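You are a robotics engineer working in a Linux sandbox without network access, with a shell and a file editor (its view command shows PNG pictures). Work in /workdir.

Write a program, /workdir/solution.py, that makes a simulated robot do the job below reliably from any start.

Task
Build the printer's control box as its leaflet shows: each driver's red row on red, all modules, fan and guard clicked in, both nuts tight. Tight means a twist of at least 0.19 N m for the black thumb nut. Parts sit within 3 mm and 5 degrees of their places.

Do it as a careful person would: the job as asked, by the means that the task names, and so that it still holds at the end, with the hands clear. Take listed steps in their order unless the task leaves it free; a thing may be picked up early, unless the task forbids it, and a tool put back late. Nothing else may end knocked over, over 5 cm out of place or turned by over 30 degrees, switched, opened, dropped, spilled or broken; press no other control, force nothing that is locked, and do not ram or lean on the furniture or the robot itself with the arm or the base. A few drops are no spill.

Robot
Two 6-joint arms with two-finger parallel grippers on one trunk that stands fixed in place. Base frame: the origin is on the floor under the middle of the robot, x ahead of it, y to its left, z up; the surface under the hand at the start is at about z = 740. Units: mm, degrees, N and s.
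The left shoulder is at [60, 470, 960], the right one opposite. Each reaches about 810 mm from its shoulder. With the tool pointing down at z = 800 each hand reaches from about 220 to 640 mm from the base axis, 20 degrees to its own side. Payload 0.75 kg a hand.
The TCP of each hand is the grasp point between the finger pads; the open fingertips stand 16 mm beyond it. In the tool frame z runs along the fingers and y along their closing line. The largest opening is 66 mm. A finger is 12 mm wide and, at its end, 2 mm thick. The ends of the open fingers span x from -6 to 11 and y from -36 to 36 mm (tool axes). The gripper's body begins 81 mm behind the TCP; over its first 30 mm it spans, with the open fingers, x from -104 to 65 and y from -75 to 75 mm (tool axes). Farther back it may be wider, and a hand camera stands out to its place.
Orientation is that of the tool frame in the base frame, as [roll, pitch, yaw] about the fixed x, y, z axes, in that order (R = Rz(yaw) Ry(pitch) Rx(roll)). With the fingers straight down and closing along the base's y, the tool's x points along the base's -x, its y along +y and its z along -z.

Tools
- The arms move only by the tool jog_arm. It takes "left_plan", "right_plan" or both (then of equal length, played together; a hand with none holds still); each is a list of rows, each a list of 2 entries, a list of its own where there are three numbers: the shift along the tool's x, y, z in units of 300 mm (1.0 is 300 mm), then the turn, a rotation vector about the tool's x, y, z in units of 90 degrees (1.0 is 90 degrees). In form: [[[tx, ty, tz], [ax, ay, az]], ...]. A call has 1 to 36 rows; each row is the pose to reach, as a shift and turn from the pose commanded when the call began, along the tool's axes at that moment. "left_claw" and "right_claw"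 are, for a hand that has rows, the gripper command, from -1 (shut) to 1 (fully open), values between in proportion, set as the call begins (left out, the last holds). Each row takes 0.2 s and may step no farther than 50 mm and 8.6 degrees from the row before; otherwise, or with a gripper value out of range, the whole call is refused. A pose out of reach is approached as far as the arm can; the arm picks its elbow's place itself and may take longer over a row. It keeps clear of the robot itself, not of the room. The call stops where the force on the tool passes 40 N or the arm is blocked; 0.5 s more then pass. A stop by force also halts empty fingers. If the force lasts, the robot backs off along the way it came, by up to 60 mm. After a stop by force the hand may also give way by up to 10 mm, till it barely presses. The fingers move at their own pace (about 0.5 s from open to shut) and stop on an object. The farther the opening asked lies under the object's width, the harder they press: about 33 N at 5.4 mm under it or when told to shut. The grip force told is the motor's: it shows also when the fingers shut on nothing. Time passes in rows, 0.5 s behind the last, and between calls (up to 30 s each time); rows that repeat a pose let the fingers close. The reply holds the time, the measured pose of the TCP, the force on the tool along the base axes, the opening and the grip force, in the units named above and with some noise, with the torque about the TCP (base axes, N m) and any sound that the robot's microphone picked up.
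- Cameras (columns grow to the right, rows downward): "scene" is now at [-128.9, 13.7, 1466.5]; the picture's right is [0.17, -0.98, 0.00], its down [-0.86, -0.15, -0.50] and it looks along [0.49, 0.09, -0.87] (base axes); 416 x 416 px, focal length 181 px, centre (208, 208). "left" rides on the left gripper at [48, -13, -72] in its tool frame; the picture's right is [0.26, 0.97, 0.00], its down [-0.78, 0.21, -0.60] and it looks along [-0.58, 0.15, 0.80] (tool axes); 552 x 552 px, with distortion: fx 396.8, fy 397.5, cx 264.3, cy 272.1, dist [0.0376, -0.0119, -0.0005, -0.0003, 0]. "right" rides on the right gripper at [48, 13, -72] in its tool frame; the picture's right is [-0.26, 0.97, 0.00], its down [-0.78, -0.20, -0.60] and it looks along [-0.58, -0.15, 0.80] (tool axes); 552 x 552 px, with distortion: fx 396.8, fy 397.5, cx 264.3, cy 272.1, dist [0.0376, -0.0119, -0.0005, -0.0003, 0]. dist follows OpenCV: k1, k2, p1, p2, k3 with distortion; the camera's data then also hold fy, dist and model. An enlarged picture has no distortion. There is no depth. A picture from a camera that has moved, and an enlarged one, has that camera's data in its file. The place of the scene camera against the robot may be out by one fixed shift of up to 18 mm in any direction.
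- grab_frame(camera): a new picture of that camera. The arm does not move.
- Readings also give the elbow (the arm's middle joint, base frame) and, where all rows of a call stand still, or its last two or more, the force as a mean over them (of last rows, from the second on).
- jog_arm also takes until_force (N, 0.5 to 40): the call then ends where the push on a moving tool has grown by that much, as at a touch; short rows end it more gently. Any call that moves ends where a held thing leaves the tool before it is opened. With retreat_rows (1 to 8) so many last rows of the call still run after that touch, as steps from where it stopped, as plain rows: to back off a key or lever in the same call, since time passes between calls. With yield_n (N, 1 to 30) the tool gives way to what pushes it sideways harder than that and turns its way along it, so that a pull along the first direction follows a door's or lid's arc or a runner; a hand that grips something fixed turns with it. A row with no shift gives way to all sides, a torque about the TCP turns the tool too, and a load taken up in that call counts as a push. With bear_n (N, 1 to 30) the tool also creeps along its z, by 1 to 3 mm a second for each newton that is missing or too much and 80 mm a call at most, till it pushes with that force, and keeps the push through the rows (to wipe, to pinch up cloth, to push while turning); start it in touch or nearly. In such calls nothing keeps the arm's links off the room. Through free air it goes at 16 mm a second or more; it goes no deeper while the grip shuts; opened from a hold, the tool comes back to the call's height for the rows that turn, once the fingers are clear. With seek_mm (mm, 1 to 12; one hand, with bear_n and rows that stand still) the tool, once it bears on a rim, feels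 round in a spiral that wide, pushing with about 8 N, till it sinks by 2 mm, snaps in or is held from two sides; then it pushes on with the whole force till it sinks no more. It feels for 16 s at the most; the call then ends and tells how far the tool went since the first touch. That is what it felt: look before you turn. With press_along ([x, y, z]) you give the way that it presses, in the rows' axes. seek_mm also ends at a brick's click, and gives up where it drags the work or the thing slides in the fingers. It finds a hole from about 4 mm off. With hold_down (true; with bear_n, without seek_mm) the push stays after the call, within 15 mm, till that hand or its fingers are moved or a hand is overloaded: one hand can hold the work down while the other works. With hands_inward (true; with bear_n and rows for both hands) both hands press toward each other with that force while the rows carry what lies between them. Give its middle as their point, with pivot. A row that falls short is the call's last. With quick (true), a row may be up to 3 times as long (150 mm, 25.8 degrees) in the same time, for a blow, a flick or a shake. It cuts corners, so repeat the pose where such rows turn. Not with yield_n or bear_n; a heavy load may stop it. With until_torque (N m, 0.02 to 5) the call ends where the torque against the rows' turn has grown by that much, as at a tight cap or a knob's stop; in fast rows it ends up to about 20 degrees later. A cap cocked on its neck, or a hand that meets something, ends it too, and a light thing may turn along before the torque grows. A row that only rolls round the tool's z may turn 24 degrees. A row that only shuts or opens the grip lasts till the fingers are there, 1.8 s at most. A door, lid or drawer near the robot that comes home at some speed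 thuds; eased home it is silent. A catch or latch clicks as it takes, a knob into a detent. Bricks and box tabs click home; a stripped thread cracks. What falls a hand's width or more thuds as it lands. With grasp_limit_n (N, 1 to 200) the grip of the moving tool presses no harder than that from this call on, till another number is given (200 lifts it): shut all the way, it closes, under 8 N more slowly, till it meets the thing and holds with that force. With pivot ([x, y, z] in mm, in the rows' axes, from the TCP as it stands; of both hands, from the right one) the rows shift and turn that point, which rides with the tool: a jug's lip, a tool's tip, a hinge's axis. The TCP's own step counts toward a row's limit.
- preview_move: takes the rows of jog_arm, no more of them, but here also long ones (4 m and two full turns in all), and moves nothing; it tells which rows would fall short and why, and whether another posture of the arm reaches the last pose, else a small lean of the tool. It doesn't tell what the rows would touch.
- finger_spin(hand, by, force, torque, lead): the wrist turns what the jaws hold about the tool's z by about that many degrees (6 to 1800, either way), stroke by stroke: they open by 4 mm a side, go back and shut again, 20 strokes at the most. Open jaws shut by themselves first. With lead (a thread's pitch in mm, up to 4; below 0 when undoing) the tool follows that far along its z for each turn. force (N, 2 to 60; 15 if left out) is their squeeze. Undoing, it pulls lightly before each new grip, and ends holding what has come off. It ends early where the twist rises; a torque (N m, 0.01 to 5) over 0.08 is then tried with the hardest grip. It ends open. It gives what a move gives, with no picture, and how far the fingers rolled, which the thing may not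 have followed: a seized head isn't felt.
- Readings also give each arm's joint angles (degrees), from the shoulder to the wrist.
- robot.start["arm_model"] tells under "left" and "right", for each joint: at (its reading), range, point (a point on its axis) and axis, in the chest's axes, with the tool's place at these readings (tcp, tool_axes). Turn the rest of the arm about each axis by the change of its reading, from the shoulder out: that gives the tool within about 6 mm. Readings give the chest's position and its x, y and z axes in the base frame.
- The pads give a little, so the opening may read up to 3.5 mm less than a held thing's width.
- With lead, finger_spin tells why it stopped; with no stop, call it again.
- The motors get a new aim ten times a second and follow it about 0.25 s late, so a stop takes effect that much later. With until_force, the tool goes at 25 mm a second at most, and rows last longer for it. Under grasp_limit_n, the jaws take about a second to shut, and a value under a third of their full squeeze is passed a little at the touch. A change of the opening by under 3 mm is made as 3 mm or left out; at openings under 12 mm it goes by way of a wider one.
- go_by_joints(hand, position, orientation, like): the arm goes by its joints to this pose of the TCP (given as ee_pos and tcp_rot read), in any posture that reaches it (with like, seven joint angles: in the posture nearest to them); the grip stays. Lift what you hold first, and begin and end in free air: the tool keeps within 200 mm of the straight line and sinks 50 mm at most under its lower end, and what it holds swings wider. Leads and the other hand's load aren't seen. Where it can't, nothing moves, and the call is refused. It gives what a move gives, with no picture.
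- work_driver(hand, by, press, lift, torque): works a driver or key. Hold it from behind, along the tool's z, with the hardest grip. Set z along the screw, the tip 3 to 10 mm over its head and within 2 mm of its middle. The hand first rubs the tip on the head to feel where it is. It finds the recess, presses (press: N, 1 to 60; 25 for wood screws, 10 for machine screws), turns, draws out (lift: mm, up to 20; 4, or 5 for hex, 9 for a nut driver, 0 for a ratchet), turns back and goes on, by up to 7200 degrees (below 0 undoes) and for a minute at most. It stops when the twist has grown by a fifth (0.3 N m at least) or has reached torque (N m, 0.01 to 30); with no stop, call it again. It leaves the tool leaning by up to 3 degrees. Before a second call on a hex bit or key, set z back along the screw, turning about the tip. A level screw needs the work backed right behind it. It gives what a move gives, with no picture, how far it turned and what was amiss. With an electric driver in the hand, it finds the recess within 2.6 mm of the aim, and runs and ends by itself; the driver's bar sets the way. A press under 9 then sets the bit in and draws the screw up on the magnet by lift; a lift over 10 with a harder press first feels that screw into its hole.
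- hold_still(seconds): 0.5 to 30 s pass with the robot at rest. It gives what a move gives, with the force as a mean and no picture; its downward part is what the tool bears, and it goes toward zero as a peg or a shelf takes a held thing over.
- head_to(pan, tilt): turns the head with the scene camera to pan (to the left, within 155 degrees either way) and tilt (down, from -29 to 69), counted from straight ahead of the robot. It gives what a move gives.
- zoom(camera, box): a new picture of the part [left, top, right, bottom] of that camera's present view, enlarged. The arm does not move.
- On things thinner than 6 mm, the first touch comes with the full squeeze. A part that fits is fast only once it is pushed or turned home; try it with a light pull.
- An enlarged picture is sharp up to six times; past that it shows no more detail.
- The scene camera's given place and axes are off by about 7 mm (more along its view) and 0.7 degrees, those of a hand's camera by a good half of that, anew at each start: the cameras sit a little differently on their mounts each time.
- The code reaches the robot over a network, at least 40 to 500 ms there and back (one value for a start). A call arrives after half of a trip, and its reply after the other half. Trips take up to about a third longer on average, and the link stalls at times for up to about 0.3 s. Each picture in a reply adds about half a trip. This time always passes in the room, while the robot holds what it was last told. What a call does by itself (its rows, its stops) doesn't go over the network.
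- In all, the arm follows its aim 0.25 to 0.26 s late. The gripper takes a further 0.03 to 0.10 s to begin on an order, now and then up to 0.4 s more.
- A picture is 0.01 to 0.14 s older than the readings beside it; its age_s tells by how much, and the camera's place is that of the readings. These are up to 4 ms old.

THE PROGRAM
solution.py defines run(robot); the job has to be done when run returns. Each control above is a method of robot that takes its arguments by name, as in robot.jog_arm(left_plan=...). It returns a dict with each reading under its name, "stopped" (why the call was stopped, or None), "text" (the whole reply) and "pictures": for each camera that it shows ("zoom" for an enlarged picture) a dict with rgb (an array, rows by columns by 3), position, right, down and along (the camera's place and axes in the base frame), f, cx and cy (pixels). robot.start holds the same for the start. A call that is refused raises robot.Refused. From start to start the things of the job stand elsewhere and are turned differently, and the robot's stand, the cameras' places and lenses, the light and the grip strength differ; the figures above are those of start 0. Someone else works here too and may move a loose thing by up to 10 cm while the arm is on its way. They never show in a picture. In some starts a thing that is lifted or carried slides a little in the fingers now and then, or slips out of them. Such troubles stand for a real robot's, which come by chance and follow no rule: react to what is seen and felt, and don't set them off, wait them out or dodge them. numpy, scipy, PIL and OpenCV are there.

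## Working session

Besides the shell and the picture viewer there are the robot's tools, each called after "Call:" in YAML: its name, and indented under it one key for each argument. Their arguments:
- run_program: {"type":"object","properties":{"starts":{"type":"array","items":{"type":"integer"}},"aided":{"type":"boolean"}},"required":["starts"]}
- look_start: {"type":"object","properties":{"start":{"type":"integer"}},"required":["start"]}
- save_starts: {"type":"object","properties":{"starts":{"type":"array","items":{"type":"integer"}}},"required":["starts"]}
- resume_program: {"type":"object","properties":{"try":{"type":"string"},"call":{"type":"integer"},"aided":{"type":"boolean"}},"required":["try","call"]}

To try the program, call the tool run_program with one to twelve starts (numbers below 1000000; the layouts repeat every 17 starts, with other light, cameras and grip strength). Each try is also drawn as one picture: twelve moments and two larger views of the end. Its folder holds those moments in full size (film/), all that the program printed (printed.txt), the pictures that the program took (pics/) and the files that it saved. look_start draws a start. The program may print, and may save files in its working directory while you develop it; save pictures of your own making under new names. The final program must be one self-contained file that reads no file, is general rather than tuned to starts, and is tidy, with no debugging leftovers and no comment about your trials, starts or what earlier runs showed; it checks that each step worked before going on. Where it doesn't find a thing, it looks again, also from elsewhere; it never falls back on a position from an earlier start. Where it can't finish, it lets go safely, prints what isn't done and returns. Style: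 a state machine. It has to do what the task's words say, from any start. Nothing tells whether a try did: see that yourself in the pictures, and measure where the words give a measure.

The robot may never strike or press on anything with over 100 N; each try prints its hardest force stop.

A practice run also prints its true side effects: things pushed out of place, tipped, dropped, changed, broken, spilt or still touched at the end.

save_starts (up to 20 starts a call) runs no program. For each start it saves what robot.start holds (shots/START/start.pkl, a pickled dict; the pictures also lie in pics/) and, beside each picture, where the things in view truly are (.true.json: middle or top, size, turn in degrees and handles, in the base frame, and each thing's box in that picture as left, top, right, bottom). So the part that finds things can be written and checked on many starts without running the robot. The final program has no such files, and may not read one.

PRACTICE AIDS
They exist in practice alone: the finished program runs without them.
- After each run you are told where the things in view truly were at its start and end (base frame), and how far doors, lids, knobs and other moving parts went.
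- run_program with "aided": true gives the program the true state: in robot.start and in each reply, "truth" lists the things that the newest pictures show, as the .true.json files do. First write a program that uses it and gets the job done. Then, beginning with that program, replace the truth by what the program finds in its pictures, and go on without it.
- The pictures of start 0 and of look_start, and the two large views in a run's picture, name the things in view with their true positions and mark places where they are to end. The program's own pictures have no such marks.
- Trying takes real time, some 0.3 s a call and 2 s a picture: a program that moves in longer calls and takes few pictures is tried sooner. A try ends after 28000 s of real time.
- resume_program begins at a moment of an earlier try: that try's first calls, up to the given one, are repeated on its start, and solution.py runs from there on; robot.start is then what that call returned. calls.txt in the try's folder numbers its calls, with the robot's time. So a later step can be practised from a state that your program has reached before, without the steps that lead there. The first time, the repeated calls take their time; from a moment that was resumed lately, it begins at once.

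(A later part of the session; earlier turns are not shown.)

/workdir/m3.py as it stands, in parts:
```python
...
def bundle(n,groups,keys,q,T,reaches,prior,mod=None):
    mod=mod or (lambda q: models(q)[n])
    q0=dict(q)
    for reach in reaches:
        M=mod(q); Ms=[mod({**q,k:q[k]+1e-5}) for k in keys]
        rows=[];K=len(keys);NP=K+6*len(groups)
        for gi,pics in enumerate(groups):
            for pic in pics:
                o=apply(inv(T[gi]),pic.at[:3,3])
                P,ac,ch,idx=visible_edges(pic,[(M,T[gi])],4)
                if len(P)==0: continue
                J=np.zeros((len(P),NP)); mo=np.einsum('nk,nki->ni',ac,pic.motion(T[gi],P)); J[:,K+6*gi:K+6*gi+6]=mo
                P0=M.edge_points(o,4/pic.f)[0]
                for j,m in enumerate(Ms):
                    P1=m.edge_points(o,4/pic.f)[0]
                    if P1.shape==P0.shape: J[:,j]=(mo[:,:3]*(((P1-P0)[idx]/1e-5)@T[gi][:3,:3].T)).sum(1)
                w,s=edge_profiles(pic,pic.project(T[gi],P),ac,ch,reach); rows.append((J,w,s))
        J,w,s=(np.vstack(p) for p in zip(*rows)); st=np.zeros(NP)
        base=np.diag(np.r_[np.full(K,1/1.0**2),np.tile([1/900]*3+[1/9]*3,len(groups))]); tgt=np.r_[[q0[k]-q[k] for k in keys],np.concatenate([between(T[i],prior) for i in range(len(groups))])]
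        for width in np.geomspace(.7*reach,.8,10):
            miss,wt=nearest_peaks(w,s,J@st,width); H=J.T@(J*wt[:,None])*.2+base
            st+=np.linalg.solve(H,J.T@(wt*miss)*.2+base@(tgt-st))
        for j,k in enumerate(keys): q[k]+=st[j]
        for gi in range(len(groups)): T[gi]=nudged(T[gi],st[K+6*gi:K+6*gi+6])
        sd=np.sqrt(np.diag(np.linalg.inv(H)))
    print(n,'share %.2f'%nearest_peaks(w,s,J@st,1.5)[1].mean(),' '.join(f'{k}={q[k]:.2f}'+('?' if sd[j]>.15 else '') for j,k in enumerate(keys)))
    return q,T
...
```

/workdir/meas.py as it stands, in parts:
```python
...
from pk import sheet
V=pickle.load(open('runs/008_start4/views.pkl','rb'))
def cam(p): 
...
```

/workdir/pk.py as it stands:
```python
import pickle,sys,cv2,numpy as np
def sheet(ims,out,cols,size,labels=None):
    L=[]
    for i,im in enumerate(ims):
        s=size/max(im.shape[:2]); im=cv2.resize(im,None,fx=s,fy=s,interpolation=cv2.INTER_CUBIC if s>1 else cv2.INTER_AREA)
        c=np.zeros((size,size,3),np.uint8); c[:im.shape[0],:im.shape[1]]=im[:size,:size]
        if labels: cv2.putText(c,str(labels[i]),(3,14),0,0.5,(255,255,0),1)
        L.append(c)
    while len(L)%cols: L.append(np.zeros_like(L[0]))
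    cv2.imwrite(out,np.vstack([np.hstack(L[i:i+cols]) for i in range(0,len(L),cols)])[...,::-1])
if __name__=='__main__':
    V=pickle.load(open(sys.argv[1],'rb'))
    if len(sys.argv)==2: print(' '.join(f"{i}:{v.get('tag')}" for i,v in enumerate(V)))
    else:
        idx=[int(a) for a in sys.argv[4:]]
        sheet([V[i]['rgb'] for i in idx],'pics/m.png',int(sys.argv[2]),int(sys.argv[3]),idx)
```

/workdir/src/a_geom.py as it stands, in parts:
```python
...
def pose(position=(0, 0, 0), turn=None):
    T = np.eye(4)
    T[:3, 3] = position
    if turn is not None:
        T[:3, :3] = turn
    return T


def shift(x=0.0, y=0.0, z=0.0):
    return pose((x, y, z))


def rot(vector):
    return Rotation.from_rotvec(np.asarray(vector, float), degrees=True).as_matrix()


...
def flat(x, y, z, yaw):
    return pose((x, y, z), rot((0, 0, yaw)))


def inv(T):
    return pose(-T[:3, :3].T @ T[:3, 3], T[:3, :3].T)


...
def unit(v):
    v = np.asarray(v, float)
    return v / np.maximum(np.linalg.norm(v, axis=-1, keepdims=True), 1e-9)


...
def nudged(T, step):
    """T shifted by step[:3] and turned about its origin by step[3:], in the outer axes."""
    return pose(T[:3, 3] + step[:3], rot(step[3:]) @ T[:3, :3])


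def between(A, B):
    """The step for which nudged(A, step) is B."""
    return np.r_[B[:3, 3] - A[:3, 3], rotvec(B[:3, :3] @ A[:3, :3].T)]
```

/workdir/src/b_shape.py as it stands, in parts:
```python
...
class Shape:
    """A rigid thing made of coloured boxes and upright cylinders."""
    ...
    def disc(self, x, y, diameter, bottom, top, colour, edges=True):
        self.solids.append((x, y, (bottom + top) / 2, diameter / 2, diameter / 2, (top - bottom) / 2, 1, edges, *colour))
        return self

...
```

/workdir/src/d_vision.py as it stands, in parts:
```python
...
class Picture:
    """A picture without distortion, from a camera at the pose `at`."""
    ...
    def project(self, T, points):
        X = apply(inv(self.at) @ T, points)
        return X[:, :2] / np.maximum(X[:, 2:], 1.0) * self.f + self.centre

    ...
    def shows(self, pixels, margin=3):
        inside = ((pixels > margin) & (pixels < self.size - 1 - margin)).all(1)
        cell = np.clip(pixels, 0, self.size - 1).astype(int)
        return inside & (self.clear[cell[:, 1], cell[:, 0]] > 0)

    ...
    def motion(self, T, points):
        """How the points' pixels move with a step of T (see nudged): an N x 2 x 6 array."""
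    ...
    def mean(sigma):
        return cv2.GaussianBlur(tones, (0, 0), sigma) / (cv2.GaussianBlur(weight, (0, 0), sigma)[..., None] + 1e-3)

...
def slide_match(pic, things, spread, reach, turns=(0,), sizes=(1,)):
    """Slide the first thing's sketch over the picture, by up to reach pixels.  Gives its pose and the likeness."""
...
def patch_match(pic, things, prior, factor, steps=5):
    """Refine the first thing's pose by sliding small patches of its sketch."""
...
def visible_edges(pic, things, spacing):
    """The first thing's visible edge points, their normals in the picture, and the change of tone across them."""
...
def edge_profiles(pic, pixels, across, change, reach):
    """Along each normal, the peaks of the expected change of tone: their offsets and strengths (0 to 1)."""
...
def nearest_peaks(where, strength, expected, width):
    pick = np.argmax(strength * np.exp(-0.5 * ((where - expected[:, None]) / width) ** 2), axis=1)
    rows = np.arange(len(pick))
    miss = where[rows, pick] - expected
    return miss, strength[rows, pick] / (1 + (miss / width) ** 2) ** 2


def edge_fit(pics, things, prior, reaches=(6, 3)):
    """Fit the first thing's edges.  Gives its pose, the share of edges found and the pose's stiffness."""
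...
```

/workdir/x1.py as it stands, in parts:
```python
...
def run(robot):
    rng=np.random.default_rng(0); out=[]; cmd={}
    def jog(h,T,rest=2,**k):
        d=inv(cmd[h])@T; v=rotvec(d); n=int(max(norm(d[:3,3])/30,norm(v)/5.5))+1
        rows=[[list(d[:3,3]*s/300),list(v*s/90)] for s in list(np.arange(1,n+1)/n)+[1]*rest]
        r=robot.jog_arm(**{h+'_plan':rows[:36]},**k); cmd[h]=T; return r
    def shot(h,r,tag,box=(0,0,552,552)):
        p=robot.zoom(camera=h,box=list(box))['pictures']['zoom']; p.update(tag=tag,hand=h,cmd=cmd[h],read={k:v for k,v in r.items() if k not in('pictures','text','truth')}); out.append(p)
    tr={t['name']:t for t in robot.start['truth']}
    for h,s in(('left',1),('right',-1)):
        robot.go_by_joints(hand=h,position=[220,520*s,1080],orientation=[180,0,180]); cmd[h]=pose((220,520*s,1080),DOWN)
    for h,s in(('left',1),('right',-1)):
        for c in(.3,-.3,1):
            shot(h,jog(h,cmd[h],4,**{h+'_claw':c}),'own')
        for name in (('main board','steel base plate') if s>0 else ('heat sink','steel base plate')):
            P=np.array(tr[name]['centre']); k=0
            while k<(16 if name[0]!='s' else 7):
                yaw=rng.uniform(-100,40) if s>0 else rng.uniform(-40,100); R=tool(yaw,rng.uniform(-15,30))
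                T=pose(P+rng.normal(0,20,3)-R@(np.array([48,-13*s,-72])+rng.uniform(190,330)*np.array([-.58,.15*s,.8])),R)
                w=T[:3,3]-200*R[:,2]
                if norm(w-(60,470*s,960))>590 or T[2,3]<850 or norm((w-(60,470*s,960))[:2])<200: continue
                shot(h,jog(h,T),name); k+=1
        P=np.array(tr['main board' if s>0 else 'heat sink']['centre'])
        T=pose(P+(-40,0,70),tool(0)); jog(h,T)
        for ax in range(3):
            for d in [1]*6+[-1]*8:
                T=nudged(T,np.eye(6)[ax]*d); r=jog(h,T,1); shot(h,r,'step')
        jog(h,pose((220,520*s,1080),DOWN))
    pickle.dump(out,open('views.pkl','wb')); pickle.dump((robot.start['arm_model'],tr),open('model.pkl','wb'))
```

```bash
cd /workdir; cat > src/c_models.py <<'E'


# ---------------------------------------------------------------- the parts

WOOD, GREY, WHITE, STEEL = (160, 125, 88), (165, 160, 152), (220, 216, 208), (175, 178, 188)
RED, GREEN, BLUE, YELLOW = (200, 40, 42), (65, 160, 75), (35, 75, 165), (220, 170, 25)
ORANGE, PURPLE, TEAL, GOLD = (222, 115, 42), (105, 62, 160), (45, 125, 120), (205, 145, 35)
BLACK, HOLE, BRASS, LACQUER = (45, 45, 48), (30, 25, 20), (215, 175, 70), (65, 125, 90)

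STUD_X, STUD_TOP = 80.0, 70.0
PLATE_TOP, BOARD_TOP, BOARD_THICKNESS = 4.0, 16.0, 1.6
HOOD_ROOF, COLLAR_TOP = 56.0, 64.0
HOLDER_TOP, STRIP_TOP = 8.0, 6.0
SLEEVE_LENGTH, NUT_HEIGHT, FAN_HEIGHT, GUARD_HEIGHT = 40.0, 14.0, 20.0, 9.6


def plate_shape():
    shape = Shape().box(0, 0, 204, 148, 0, PLATE_TOP, STEEL)
    for x in (-STUD_X, STUD_X):
        for y, width in ((-53.1, 7.2), (0, 12.5), (53.1, 7.2)):
            shape.disc(x, y, width, PLATE_TOP, BOARD_TOP - BOARD_THICKNESS, BRASS)
        shape.disc(x, 0, 5.6, BOARD_TOP - BOARD_THICKNESS, STUD_TOP - 1, (100, 98, 95))
        shape.disc(x, 0, 4.1, STUD_TOP - 1, STUD_TOP, WHITE)
    return shape


def hood_shape():
    shape = Shape().box(0, 0, 200, 144, 0, HOOD_ROOF, ORANGE).frame(0, 0, 45.4, 45.4, 2.3, HOOD_ROOF, COLLAR_TOP, ORANGE)
    for x, width in ((-STUD_X, 7.3), (0, 31.7), (STUD_X, 7.3)):
        shape.disc(x, 0, width, HOOD_ROOF, HOOD_ROOF + 0.02, HOLE)
    for k in range(-5, 6):
        shape.box(14 * k, -72, 2.7, 0.04, 17, 41, (60, 35, 15))
    return shape


def driver_shape():
    shape = Shape().box(0, 0, 17.5, 22.4, 2.47, 4.09, WHITE).box(0, 0, 11.96, 14.8, 4.09, 6.8, BLUE)
    for side, colour in ((-1, RED), (1, BLACK)):
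        shape.box(6.4 * side, 0, 4.3, 22.35, 0, 2.47, colour).box(7.46 * side, 0, 2.58, 22.1, 4.09, 4.29, colour)
    for x in (-5.4, -1.8, 1.8, 5.4):
        shape.box(x, 0, 1.17, 14.8, 6.8, 15.85, BLUE)
    return shape


def sink_shape():
    shape = Shape().box(0, 0, 21.96, 21.9, 0, 3, GOLD)
    for x in np.linspace(-10.39, 10.39, 6):
        shape.box(x, 0, 1.18, 21.9, 3, 14, GOLD)
    return shape


def terminal_shape():
    shape = Shape().box(0, 0, 20.74, 12.83, 0, 14.36, GREEN)
    for x in (-7.5, -2.5, 2.5, 7.5):
        shape.disc(x, 0.2, 3.58, 14.36, 14.38, STEEL).box(x, -6.415, 3.05, 0.04, 5.1, 9.17, HOLE)
    return shape


def fuse_shape(colour):
    return Shape().box(0, 0, 18.7, 4.65, 0, 10.93, colour).box(0, 0, 19.3, 5.9, 10.93, 12.43, colour)


def guard_shape():
    top, gap = GUARD_HEIGHT, (90, 75, 60)
    shape = Shape().box(0, 0, 45, 45, 0, top, WHITE).box(0, 0, 37, 37, top, top + 0.01, gap)
    for k, width in enumerate((34.5, 23.4, 12.3)):
        shape.disc(0, 0, width, top, top + 0.02 + 0.02 * k, WHITE).disc(0, 0, width - 4.4, top, top + 0.03 + 0.02 * k, gap)
    return shape.box(0, 0, 37, 2.2, top, top + 0.09, WHITE).box(0, 0, 2.2, 37, top, top + 0.09, WHITE)


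def fan_shape():
    top = FAN_HEIGHT
    return Shape().box(0, 0, 40, 40, 0, top, (50, 50, 54)).disc(0, 0, 37.5, top, top + 0.02, (20, 20, 20)).disc(0, 0, 16, top, top + 0.04, WHITE)


def sleeve_shape():
    return Shape().disc(0, 0, 13.5, 0, SLEEVE_LENGTH, TEAL).disc(0, 0, 6.7, SLEEVE_LENGTH, SLEEVE_LENGTH + 0.02, (15, 40, 38))


def nut_shape():
    top = NUT_HEIGHT
    return Shape().disc(0, 0, 25.4, 0, top, BLACK).disc(0, 0, 9.9, top, top + 0.02, (150, 105, 40)).disc(0, 0, 6.8, top, top + 0.04, HOLE)


class Module:
    """A plug-in module.  Its origin lies where its body meets the socket's rim."""

    def __init__(self, name, shape, slot, place, socket, colour, rest):
        self.name, self.shape, self.socket, self.colour = name, shape, socket, colour
        self.in_holder = np.array([(slot % 4 - 1.5) * 40, (1 - slot // 4) * 46, rest])
        self.on_board = np.array([*place, socket[2]])


DRIVER = driver_shape()
MODULES = [Module(f'driver {k + 1}', DRIVER, slot, (29 * (k - 2), 42.1), (4.5, 22.6, 7.8), RED, 16.6)
           for k, slot in enumerate((0, 1, 2, 3, 7))] + [
    Module('radio module', Shape().box(0, 0, 24.46, 15.47, 0, 10.7, PURPLE).box(0, 0, 15.36, 11.7, 10.7, 10.72, WHITE),
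           4, (-42, 0), (23.3, 11.3, 6.85), PURPLE, 15.33),
    Module('heat sink', sink_shape(), 5, (0, 0), (21.3, 21.3, 4.85), BLACK, 12.96),
    Module('heater relay', Shape().box(0, 0, 18.62, 15.06, 0, 14.2, ORANGE), 6, (42, 0), (19.3, 15.35, 6.9), ORANGE, 15.57),
    Module('terminal block 1', terminal_shape(), 8, (-62, -41.95), (22.95, 13.3, 7.85), GREEN, 15.82),
    Module('terminal block 2', terminal_shape(), 9, (-30, -41.95), (22.95, 13.3, 7.85), GREEN, 15.82),
    Module('red fuse', fuse_shape(RED), 10, (30, -41.95), (19.9, 6.75, 8.85), RED, 16.98),
    Module('yellow fuse', fuse_shape(YELLOW), 11, (61, -41.95), (19.9, 6.75, 8.85), YELLOW, 16.98)]


def board_shape(fitted=()):
    """The main board; its origin lies in the middle of its upper face."""
    shape = Shape().box(0, 0, 180, 124, -BOARD_THICKNESS, 0, LACQUER).disc(1, -41.95, 15.9, 0, 22.1, BLACK).disc(1, -41.95, 12.1, 22.1, 22.12, WHITE)
    for x in (-79.2, 79.2):
        shape.disc(x, 0, 12, 0, 0.02, (215, 200, 130)).disc(x, 0, 6.6, 0, 0.04, HOLE)
    for module in MODULES:
        (x, y, top), (width, depth, _) = module.on_board, module.socket
        if module.shape is DRIVER:
            shape.frame(x - 6.4, y, width, depth, 1.45, 0, top, RED).frame(x + 6.4, y, width, depth, 1.45, 0, top, BLACK)
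        else:
            shape.frame(x, y, width, depth, 2.3, 0, top, module.colour)
        if module in fitted:
            shape.add(module.shape, module.on_board)
    return shape


def holder_shape(holds=MODULES):
    shape = Shape().box(0, 0, 166.7, 131.2, 0, HOLDER_TOP, GREY)
    for module in MODULES:
        x, y, top = module.in_holder
        for offset in (-6.4, 6.4) if module.shape is DRIVER else (0,):
            shape.box(x + offset, y, module.socket[0] + 0.7, module.socket[1] + 0.7, HOLDER_TOP, top, GREY)
        if module in holds:
            shape.add(module.shape, module.in_holder)
    return shape


def strip_shape(holds=(-1, 1)):
    shape = Shape().box(0, 0, 92.7, 33, 0, STRIP_TOP, GREY)
    for side in holds:
        shape.add(sleeve_shape(), (26 * side, 0, STRIP_TOP))
    return shape
E
cat > src/e_fingers.py <<'E'


# ---------------------------------------------------------------- the fingers as their own camera sees them

MOUNTS = {'left': pose((48.2, -12.7, -73.9), rot((-31.16, -23.98, 72.44))),
          'right': pose((48.2, 13.3, -73.9), rot((-25.69, -33.37, 100.8)))}
TIP_X, TIP_Z = 2.1, 16.0
# Corners of a finger in the tool frame, with y counted outward from its pad.
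TIP_FRONT, TIP_BACK, TIP_OUTER = (7.03, -0.06, 16), (-2.85, 0, 16.4), (7.03, 2.44, 16)
SHANK_OUTER, SHANK_BACK = (15.17, 19.65, -24), (-17.21, 3.95, -24)
BLADE = np.array([TIP_FRONT, TIP_BACK, TIP_OUTER, (-2.85, 2.5, 16.4), (17, 4.5, -33), (17, 23.5, -33), (-28, 6.5, -54), (-28, 25, -54)])
KNUCKLE = np.array([(x, y, z) for x, z in ((17, -33), (29, -41), (35, -52), (34, -61), (-28, -54)) for y in (4.5 - (z + 33) / 12, 28)])


def finger(points, side, gap):
    return np.asarray(points, float) * (1, side, 1) + (0, side * gap / 2, 0)


def hide_fingers(pic, tool, gap):
    hidden = np.zeros_like(pic.clear)
    for side in (-1, 1):
        for piece in (BLADE, KNUCKLE):
            pixels = np.clip(pic.project(tool, finger(piece, side, gap)), -20000, 20000)
            cv2.fillConvexPoly(hidden, cv2.convexHull(pixels.astype(np.int32)), 1)
    width = 2 * int(2 + pic.f / 300) + 1
    pic.clear = 1 - cv2.dilate(hidden, np.ones((width, width), np.uint8))


def finger_edges(gap):
    """Points on the fingers' outlines, the outlines' directions, and the way into the finger."""
    points, ways, inward = [], [], []
    for side in (-1, 1):
        for a, b, count, way_in in ((TIP_FRONT, TIP_BACK, 8, (0, 1, -1)), (TIP_BACK, SHANK_BACK, 16, (1, 1, 0)),
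                                    (TIP_OUTER, SHANK_OUTER, 16, (-1, -1, 0))):
            a, b = finger([a, b], side, gap)
            points += list(a + (b - a) * np.linspace(0.1, 0.9, count)[:, None])
            ways += [unit(b - a)] * count
            inward += [np.multiply(way_in, (1, side, 1))] * count
    return np.array(points), np.array(ways), np.array(inward)


def fit_mount(shots, nominal):
    """The camera's pose on the tool, from (picture data, opening) pairs; and the share of edges found."""
    pics = [(Picture(data, nominal), gap) for data, gap in shots]
    base = np.diag(1 / np.array([4, 4, 4, 0.4, 0.4, 0.4]) ** 2)
    brighter = unit((1, 0.1, -0.15))
    to_camera = nominal[:3, 3]
    frame = start = pose(to_camera)
    for reach in (40, 24, 12, 5, 3):
        rows = []
        for pic, gap in pics:
            points, ways, inward = finger_edges(gap)
            points = points - to_camera
            pixels = pic.project(frame, points)
            across = unit(pic.project(frame, points + 0.1 * ways) - pixels)[:, ::-1] * (1, -1)
            across *= -np.sign(((pic.project(frame, points + 0.1 * inward) - pixels) * across).sum(1))[:, None]
            where, strength = edge_profiles(pic, pixels, across, np.tile(brighter, (len(pixels), 1)), reach)
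            inner = cv2.remap(pic.tones[..., 0], (pixels[:, None] + (where[..., None] - 3) * across[:, None]).astype('f4'), None, cv2.INTER_LINEAR)
            rows.append((np.einsum('nk,nki->ni', across, pic.motion(frame, points)), where,
                         strength * pic.shows(pixels)[:, None] / (1 + (inner / 70) ** 4)))
        J, where, strength = (np.vstack(part) for part in zip(*rows))
        step = np.zeros(6)
        for width in np.geomspace(0.7 * reach, 1.0, 10):
            miss, weight = nearest_peaks(where, strength, J @ step, width)
            step += np.linalg.solve(J.T @ (J * weight[:, None]) + base, J.T @ (weight * miss) + base @ (between(frame, start) - step))
        frame = nudged(frame, step)
    return start @ inv(frame) @ nominal, nearest_peaks(where, strength, J @ step, 1.5)[1].mean()
E
cat > dev.py <<'E'
import pickle,glob,time,sys
for _f in sorted(glob.glob('/workdir/src/*.py')): exec(compile(open(_f).read(),_f,'exec'))
from pk import sheet
np.set_printoptions(precision=2,suppress=True,linewidth=170)
def rd(r,h): return pose(r[h+'_ee_pos'],Rotation.from_euler('xyz',r[h+'_tcp_rot'],degrees=True).as_matrix())
def overlay(pic,things,scale=1,spacing=3,im=None,col=(0,255,255)):
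    if im is None:
        im=pic.rgb.copy(); im[pic.clear==0]//=2; im[pic.clear==0,2]+=60
        im=cv2.resize(im,None,fx=scale,fy=scale,interpolation=cv2.INTER_CUBIC)
    P=visible_edges(pic,things,spacing)[0]
    for u in (pic.project(things[0][1],P)+.5)*scale-.5: im[int(round(u[1])),int(round(u[0]))]=col
    return im
E
cat > k1.py <<'E'
exec(open('dev.py').read())
for run in sys.argv[1:]:
    V=pickle.load(open(run+'/views.pkl','rb')); AM,tr=pickle.load(open(run+'/model.pkl','rb')); out=[];ims=[]
    def tp(n,z,off=(0,0,0)): t=tr[n]; return flat(*t['centre'][:2],z,t['yaw'])@shift(*off)
    O={'main board':(board_shape(),tp('main board',755.6)),'steel base plate':(plate_shape(),tp('steel base plate',740)),'heat sink':(holder_shape(),tp('heat sink',740,(20,0,0)))}
    for h in('left','right'):
        own=[p for p in V if p['hand']==h and p['tag']=='own']
        M,sh=fit_mount([(p,g) for p,g in zip(own,(42.9,23.1,66))],MOUNTS[h]); print(h,between(MOUNTS[h],M),sh,[p['read'][h+'_finger_gap'] for p in own])
        for p,g in zip(own[:2],(42.9,23.1)):
            pic=Picture(p,M);hide_fingers(pic,np.eye(4),g);im=pic.rgb.copy();im[pic.clear==0,2]+=60;ims.append(im)
        for p in V:
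            if p['hand']!=h or p['tag']=='own': continue
            n=p['tag'] if p['tag']!='step' else ('main board' if h=='left' else 'heat sink')
            Tt=rd(p['read'],h); pic=Picture(p,Tt@M); hide_fingers(pic,Tt,66); S,T0=O[n]; sp=(30,30,30,4,4,4)
            T,s=slide_match(pic,[(S,T0)],sp,70,(-6,-3,0,3,6),(.94,1,1.06))
            T=patch_match(pic,[(S,T)],(T0,sp),2 if p['tag']!='step' else 3); T=patch_match(pic,[(S,T)],(T0,sp),2)
            T,sh,H=edge_fit([pic],[(S,T)],(T0,sp))
            out.append(dict(h=h,n=n,tag=p['tag'],read=Tt,cmd=p['cmd'],q=np.array(p['read'][h+'_joint angles']),rel=inv(Tt)@T,T0=T0,sh=sh,H=H,F=p['read'][h+'_force']))
            if sh<.45: print(n,s,sh)
    pickle.dump((out,AM),open(run+'/kin.pkl','wb'))
sheet(ims,'pics/m.png',4,350)
E
time python3 k1.py runs/009_start4 runs/009_start5
```

```text
left [-3.44 -4.2   7.08 -0.19  0.   -0.22] 0.811698256568273 [43.0, 23.0, 66.0]
steel base plate 0.31764954 0.44615469160670806
steel base plate 0.298771 0.3356291737226739
right [1.02 0.26 6.85 0.02 0.2  0.4 ] 0.7881178359497522 [43.0, 23.0, 66.0]
steel base plate 0.4926959 0.4150046865199164
left [ 4.58 -2.81 -2.5  -0.68  0.16  0.15] 0.8686242056811593 [43.0, 22.9, 65.8]
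right [ 3.06  1.65 -2.97 -0.01 -0.19 -0.22] 0.817387741492665 [43.0, 22.9, 65.8]
real	1m17.267s
user	2m22.755s
sys	0m1.450s
```

View /workdir/pics/m.png

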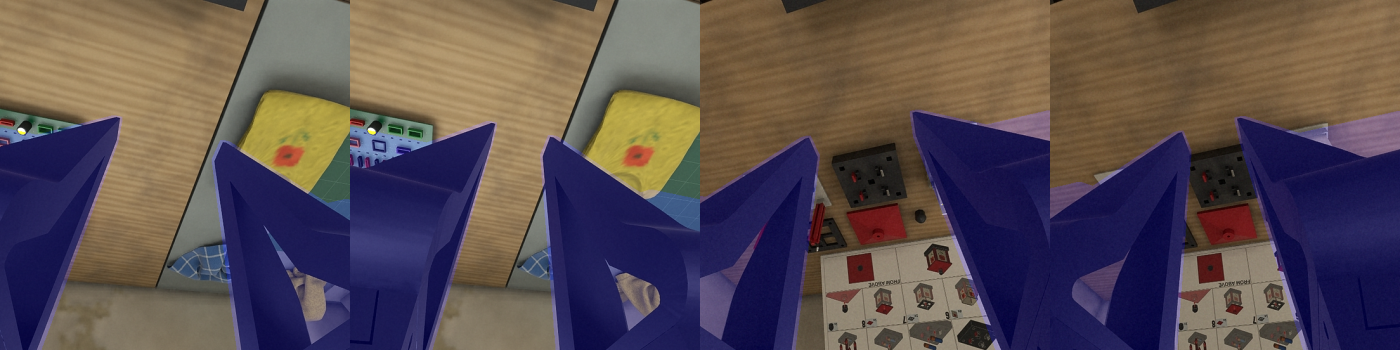

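```bash
cd /workdir && ls && wc -l src/*.py && cat src/a_geom.py src/b_shape.py
```

```text
dev.py
fit0.pkl
k1.py
lib0.py
m1.py
m2.py
m3.py
m4.py
m5.py
meas.py
mont.py
ortho.py
par.json
pics
pk.py
pmodels.py
runs
shots
solution.py
src
start0
tab.py
x1.py
   83 src/a_geom.py
  102 src/b_shape.py
  138 src/c_models.py
  240 src/d_vision.py
   67 src/e_fingers.py
  630 total
"""Builds the printer's control box, step by step as its leaflet shows.

Every part has a small 3-D model.  The head camera finds the parts roughly, the
hand cameras fit the models' edges to measure them against the fingers, and the
arms close the remaining gap by looking and moving in turn.  Lengths are in mm
and angles in degrees.  A pose is a 4 x 4 matrix.  A part's own x runs to the
right and its y away from the builder, as in the leaflet.
"""
import cv2
import numpy as np
from scipy.spatial.transform import Rotation

TABLE = 740.0
UP = np.array([0.0, 0.0, 1.0])


# ---------------------------------------------------------------- geometry

def pose(position=(0, 0, 0), turn=None):
    T = np.eye(4)
    T[:3, 3] = position
    if turn is not None:
        T[:3, :3] = turn
    return T


def shift(x=0.0, y=0.0, z=0.0):
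    return pose((x, y, z))


def rot(vector):
    return Rotation.from_rotvec(np.asarray(vector, float), degrees=True).as_matrix()


def rotvec(R):
    return Rotation.from_matrix(R[:3, :3]).as_rotvec(degrees=True)


def spin(angle):
    return pose(turn=rot((0, 0, angle)))


def flat(x, y, z, yaw):
    return pose((x, y, z), rot((0, 0, yaw)))


def inv(T):
    return pose(-T[:3, :3].T @ T[:3, 3], T[:3, :3].T)


def apply(T, points):
    return np.asarray(points, float) @ T[:3, :3].T + T[:3, 3]


def yaw_of(T):
    return np.degrees(np.arctan2(T[1, 0] - T[0, 1], T[0, 0] + T[1, 1]))


def tilt_of(T):
    return np.degrees(np.arccos(np.clip(T[2, 2], -1, 1)))


def wrap(angle, period=360.0):
    return (angle + period / 2) % period - period / 2


def unit(v):
    v = np.asarray(v, float)
    return v / np.maximum(np.linalg.norm(v, axis=-1, keepdims=True), 1e-9)


def norm(v):
    return float(np.linalg.norm(v))


def nudged(T, step):
    """T shifted by step[:3] and turned about its origin by step[3:], in the outer axes."""
    return pose(T[:3, 3] + step[:3], rot(step[3:]) @ T[:3, :3])


def between(A, B):
    """The step for which nudged(A, step) is B."""
    return np.r_[B[:3, 3] - A[:3, 3], rotvec(B[:3, :3] @ A[:3, :3].T)]


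# ---------------------------------------------------------------- solids

class Shape:
    """A rigid thing made of coloured boxes and upright cylinders."""

    def __init__(self):
        self.solids = []

    def box(self, x, y, width, depth, bottom, top, colour, edges=True):
        self.solids.append((x, y, (bottom + top) / 2, width / 2, depth / 2, (top - bottom) / 2, 0, edges, *colour))
        return self

    def disc(self, x, y, diameter, bottom, top, colour, edges=True):
        self.solids.append((x, y, (bottom + top) / 2, diameter / 2, diameter / 2, (top - bottom) / 2, 1, edges, *colour))
        return self

    def frame(self, x, y, width, depth, wall, bottom, top, colour):
        for side in (-1, 1):
            self.box(x + side * (width - wall) / 2, y, wall, depth, bottom, top, colour)
            self.box(x, y + side * (depth - wall) / 2, width - 2 * wall, wall, bottom, top, colour)
        return self

    def add(self, other, offset=(0, 0, 0)):
        self.solids += [(*np.add(s[:3], offset), *s[3:]) for s in other.solids]
        return self

    def cast(self, origin, rays):
        """Nearest hit of each ray: its distance in ray lengths, and the colour seen there."""
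        S = np.array(self.solids)
        depth = np.full(len(rays), np.inf)
        colour = np.zeros((len(rays), 3))
        rays = np.where(np.abs(rays) < 1e-9, 1e-9, rays)
        length = np.linalg.norm(rays, axis=1)
        to_middle = S[:, :3] - origin
        reach = np.sqrt(np.maximum((to_middle ** 2).sum(1) - (S[:, 3:6] ** 2).sum(1), 0))
        inside = reach == 0
        along = to_middle.astype('f4') @ (rays / length[:, None]).T.astype('f4')
        k, n = np.nonzero((along > reach[:, None] - 0.01) | inside[:, None])
        o, d, half = -to_middle[k], rays[n], S[k, 3:6]
        near = (-np.sign(d) * half - o) / d
        far = (np.sign(d) * half - o) / d
        round_ = np.nonzero(S[k, 6])[0]
        if len(round_):
            a = (d[round_, :2] ** 2).sum(1)
            b = (d[round_, :2] * o[round_, :2]).sum(1)
            root = b * b - a * ((o[round_, :2] ** 2).sum(1) - half[round_, 0] ** 2)
            gap = np.where(root > 0, np.sqrt(np.abs(root)), -1e9)
            near[round_, 0] = near[round_, 1] = (-b - gap) / a
            far[round_, 0] = far[round_, 1] = (-b + gap) / a
        enter = np.maximum(np.maximum(near[:, 0], near[:, 1]), near[:, 2])
        leave = np.minimum(np.minimum(far[:, 0], far[:, 1]), far[:, 2])
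        hit = np.nonzero((enter < leave) & (enter > 0))[0]
        hit = hit[np.argsort(-enter[hit], kind='stable')]
        shade = np.where(near[hit, 2] >= enter[hit], 1.0, np.where(near[hit, 0] >= enter[hit], 0.62, 0.58))
        depth[n[hit]] = enter[hit]
        colour[n[hit]] = S[k[hit], 8:] * shade[:, None]
        return depth, colour

    def edge_points(self, origin, spacing):
        """Points on the edges that face origin, with their directions; spacing is an angle in radians."""
        S = np.array(self.solids)
        S = S[S[:, 7] > 0]
        starts, ends = [], []
        B = S[S[:, 6] == 0]
        for axis in range(3):
            i, j = (axis + 1) % 3, (axis + 2) % 3
            for si in (-1, 1):
                for sj in (-1, 1):
                    corner = np.zeros(3)
                    corner[[axis, i, j]] = -1, si, sj
                    a = B[:, :3] + B[:, 3:6] * corner
                    facing = (si * (origin[i] - a[:, i]) > 0) | (sj * (origin[j] - a[:, j]) > 0)
                    if i == 2 or j == 2:
                        facing &= (B[:, 5] > 0.05) | (corner[2] > 0)
                    corner[axis] = 1
                    starts.append(a[facing])
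                    ends.append((B[:, :3] + B[:, 3:6] * corner)[facing])
        points, ways = [], []
        for x, y, z, radius, _, height in S[S[:, 6] == 1, :6]:
            toward = origin[:2] - (x, y)
            count = int(np.clip(6.3 * radius / (spacing * norm(origin - (x, y, z))), 8, 120))
            angle = np.arange(count) * 2 * np.pi / count
            ring = np.c_[np.cos(angle), np.sin(angle), np.zeros(count)]
            for level in (z + height, z - height)[:1 + (height > 0.05)]:
                points.append((x, y, level) + radius * ring)
                ways.append(np.cross(UP, ring))
            if norm(toward) > 1.05 * radius:
                for side in (-1, 1):
                    a = np.arctan2(toward[1], toward[0]) + side * np.arccos(radius / norm(toward))
                    rim = np.array([[x + radius * np.cos(a), y + radius * np.sin(a), z]])
                    starts.append(rim - height * UP)
                    ends.append(rim + height * UP)
        a, b = np.vstack(starts), np.vstack(ends)
        seen = np.linalg.norm(unit(a - origin) - unit(b - origin), axis=1)
        count = np.minimum((seen / spacing + 0.35).astype(int), 150)
        index = np.repeat(np.arange(len(a)), count)
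        share = (np.arange(len(index)) - np.repeat(np.cumsum(count) - count, count) + 0.5) / count[index]
        points.append(a[index] + (b - a)[index] * share[:, None])
        ways.append(unit(b - a)[index])
        return np.vstack(points), np.vstack(ways)
```

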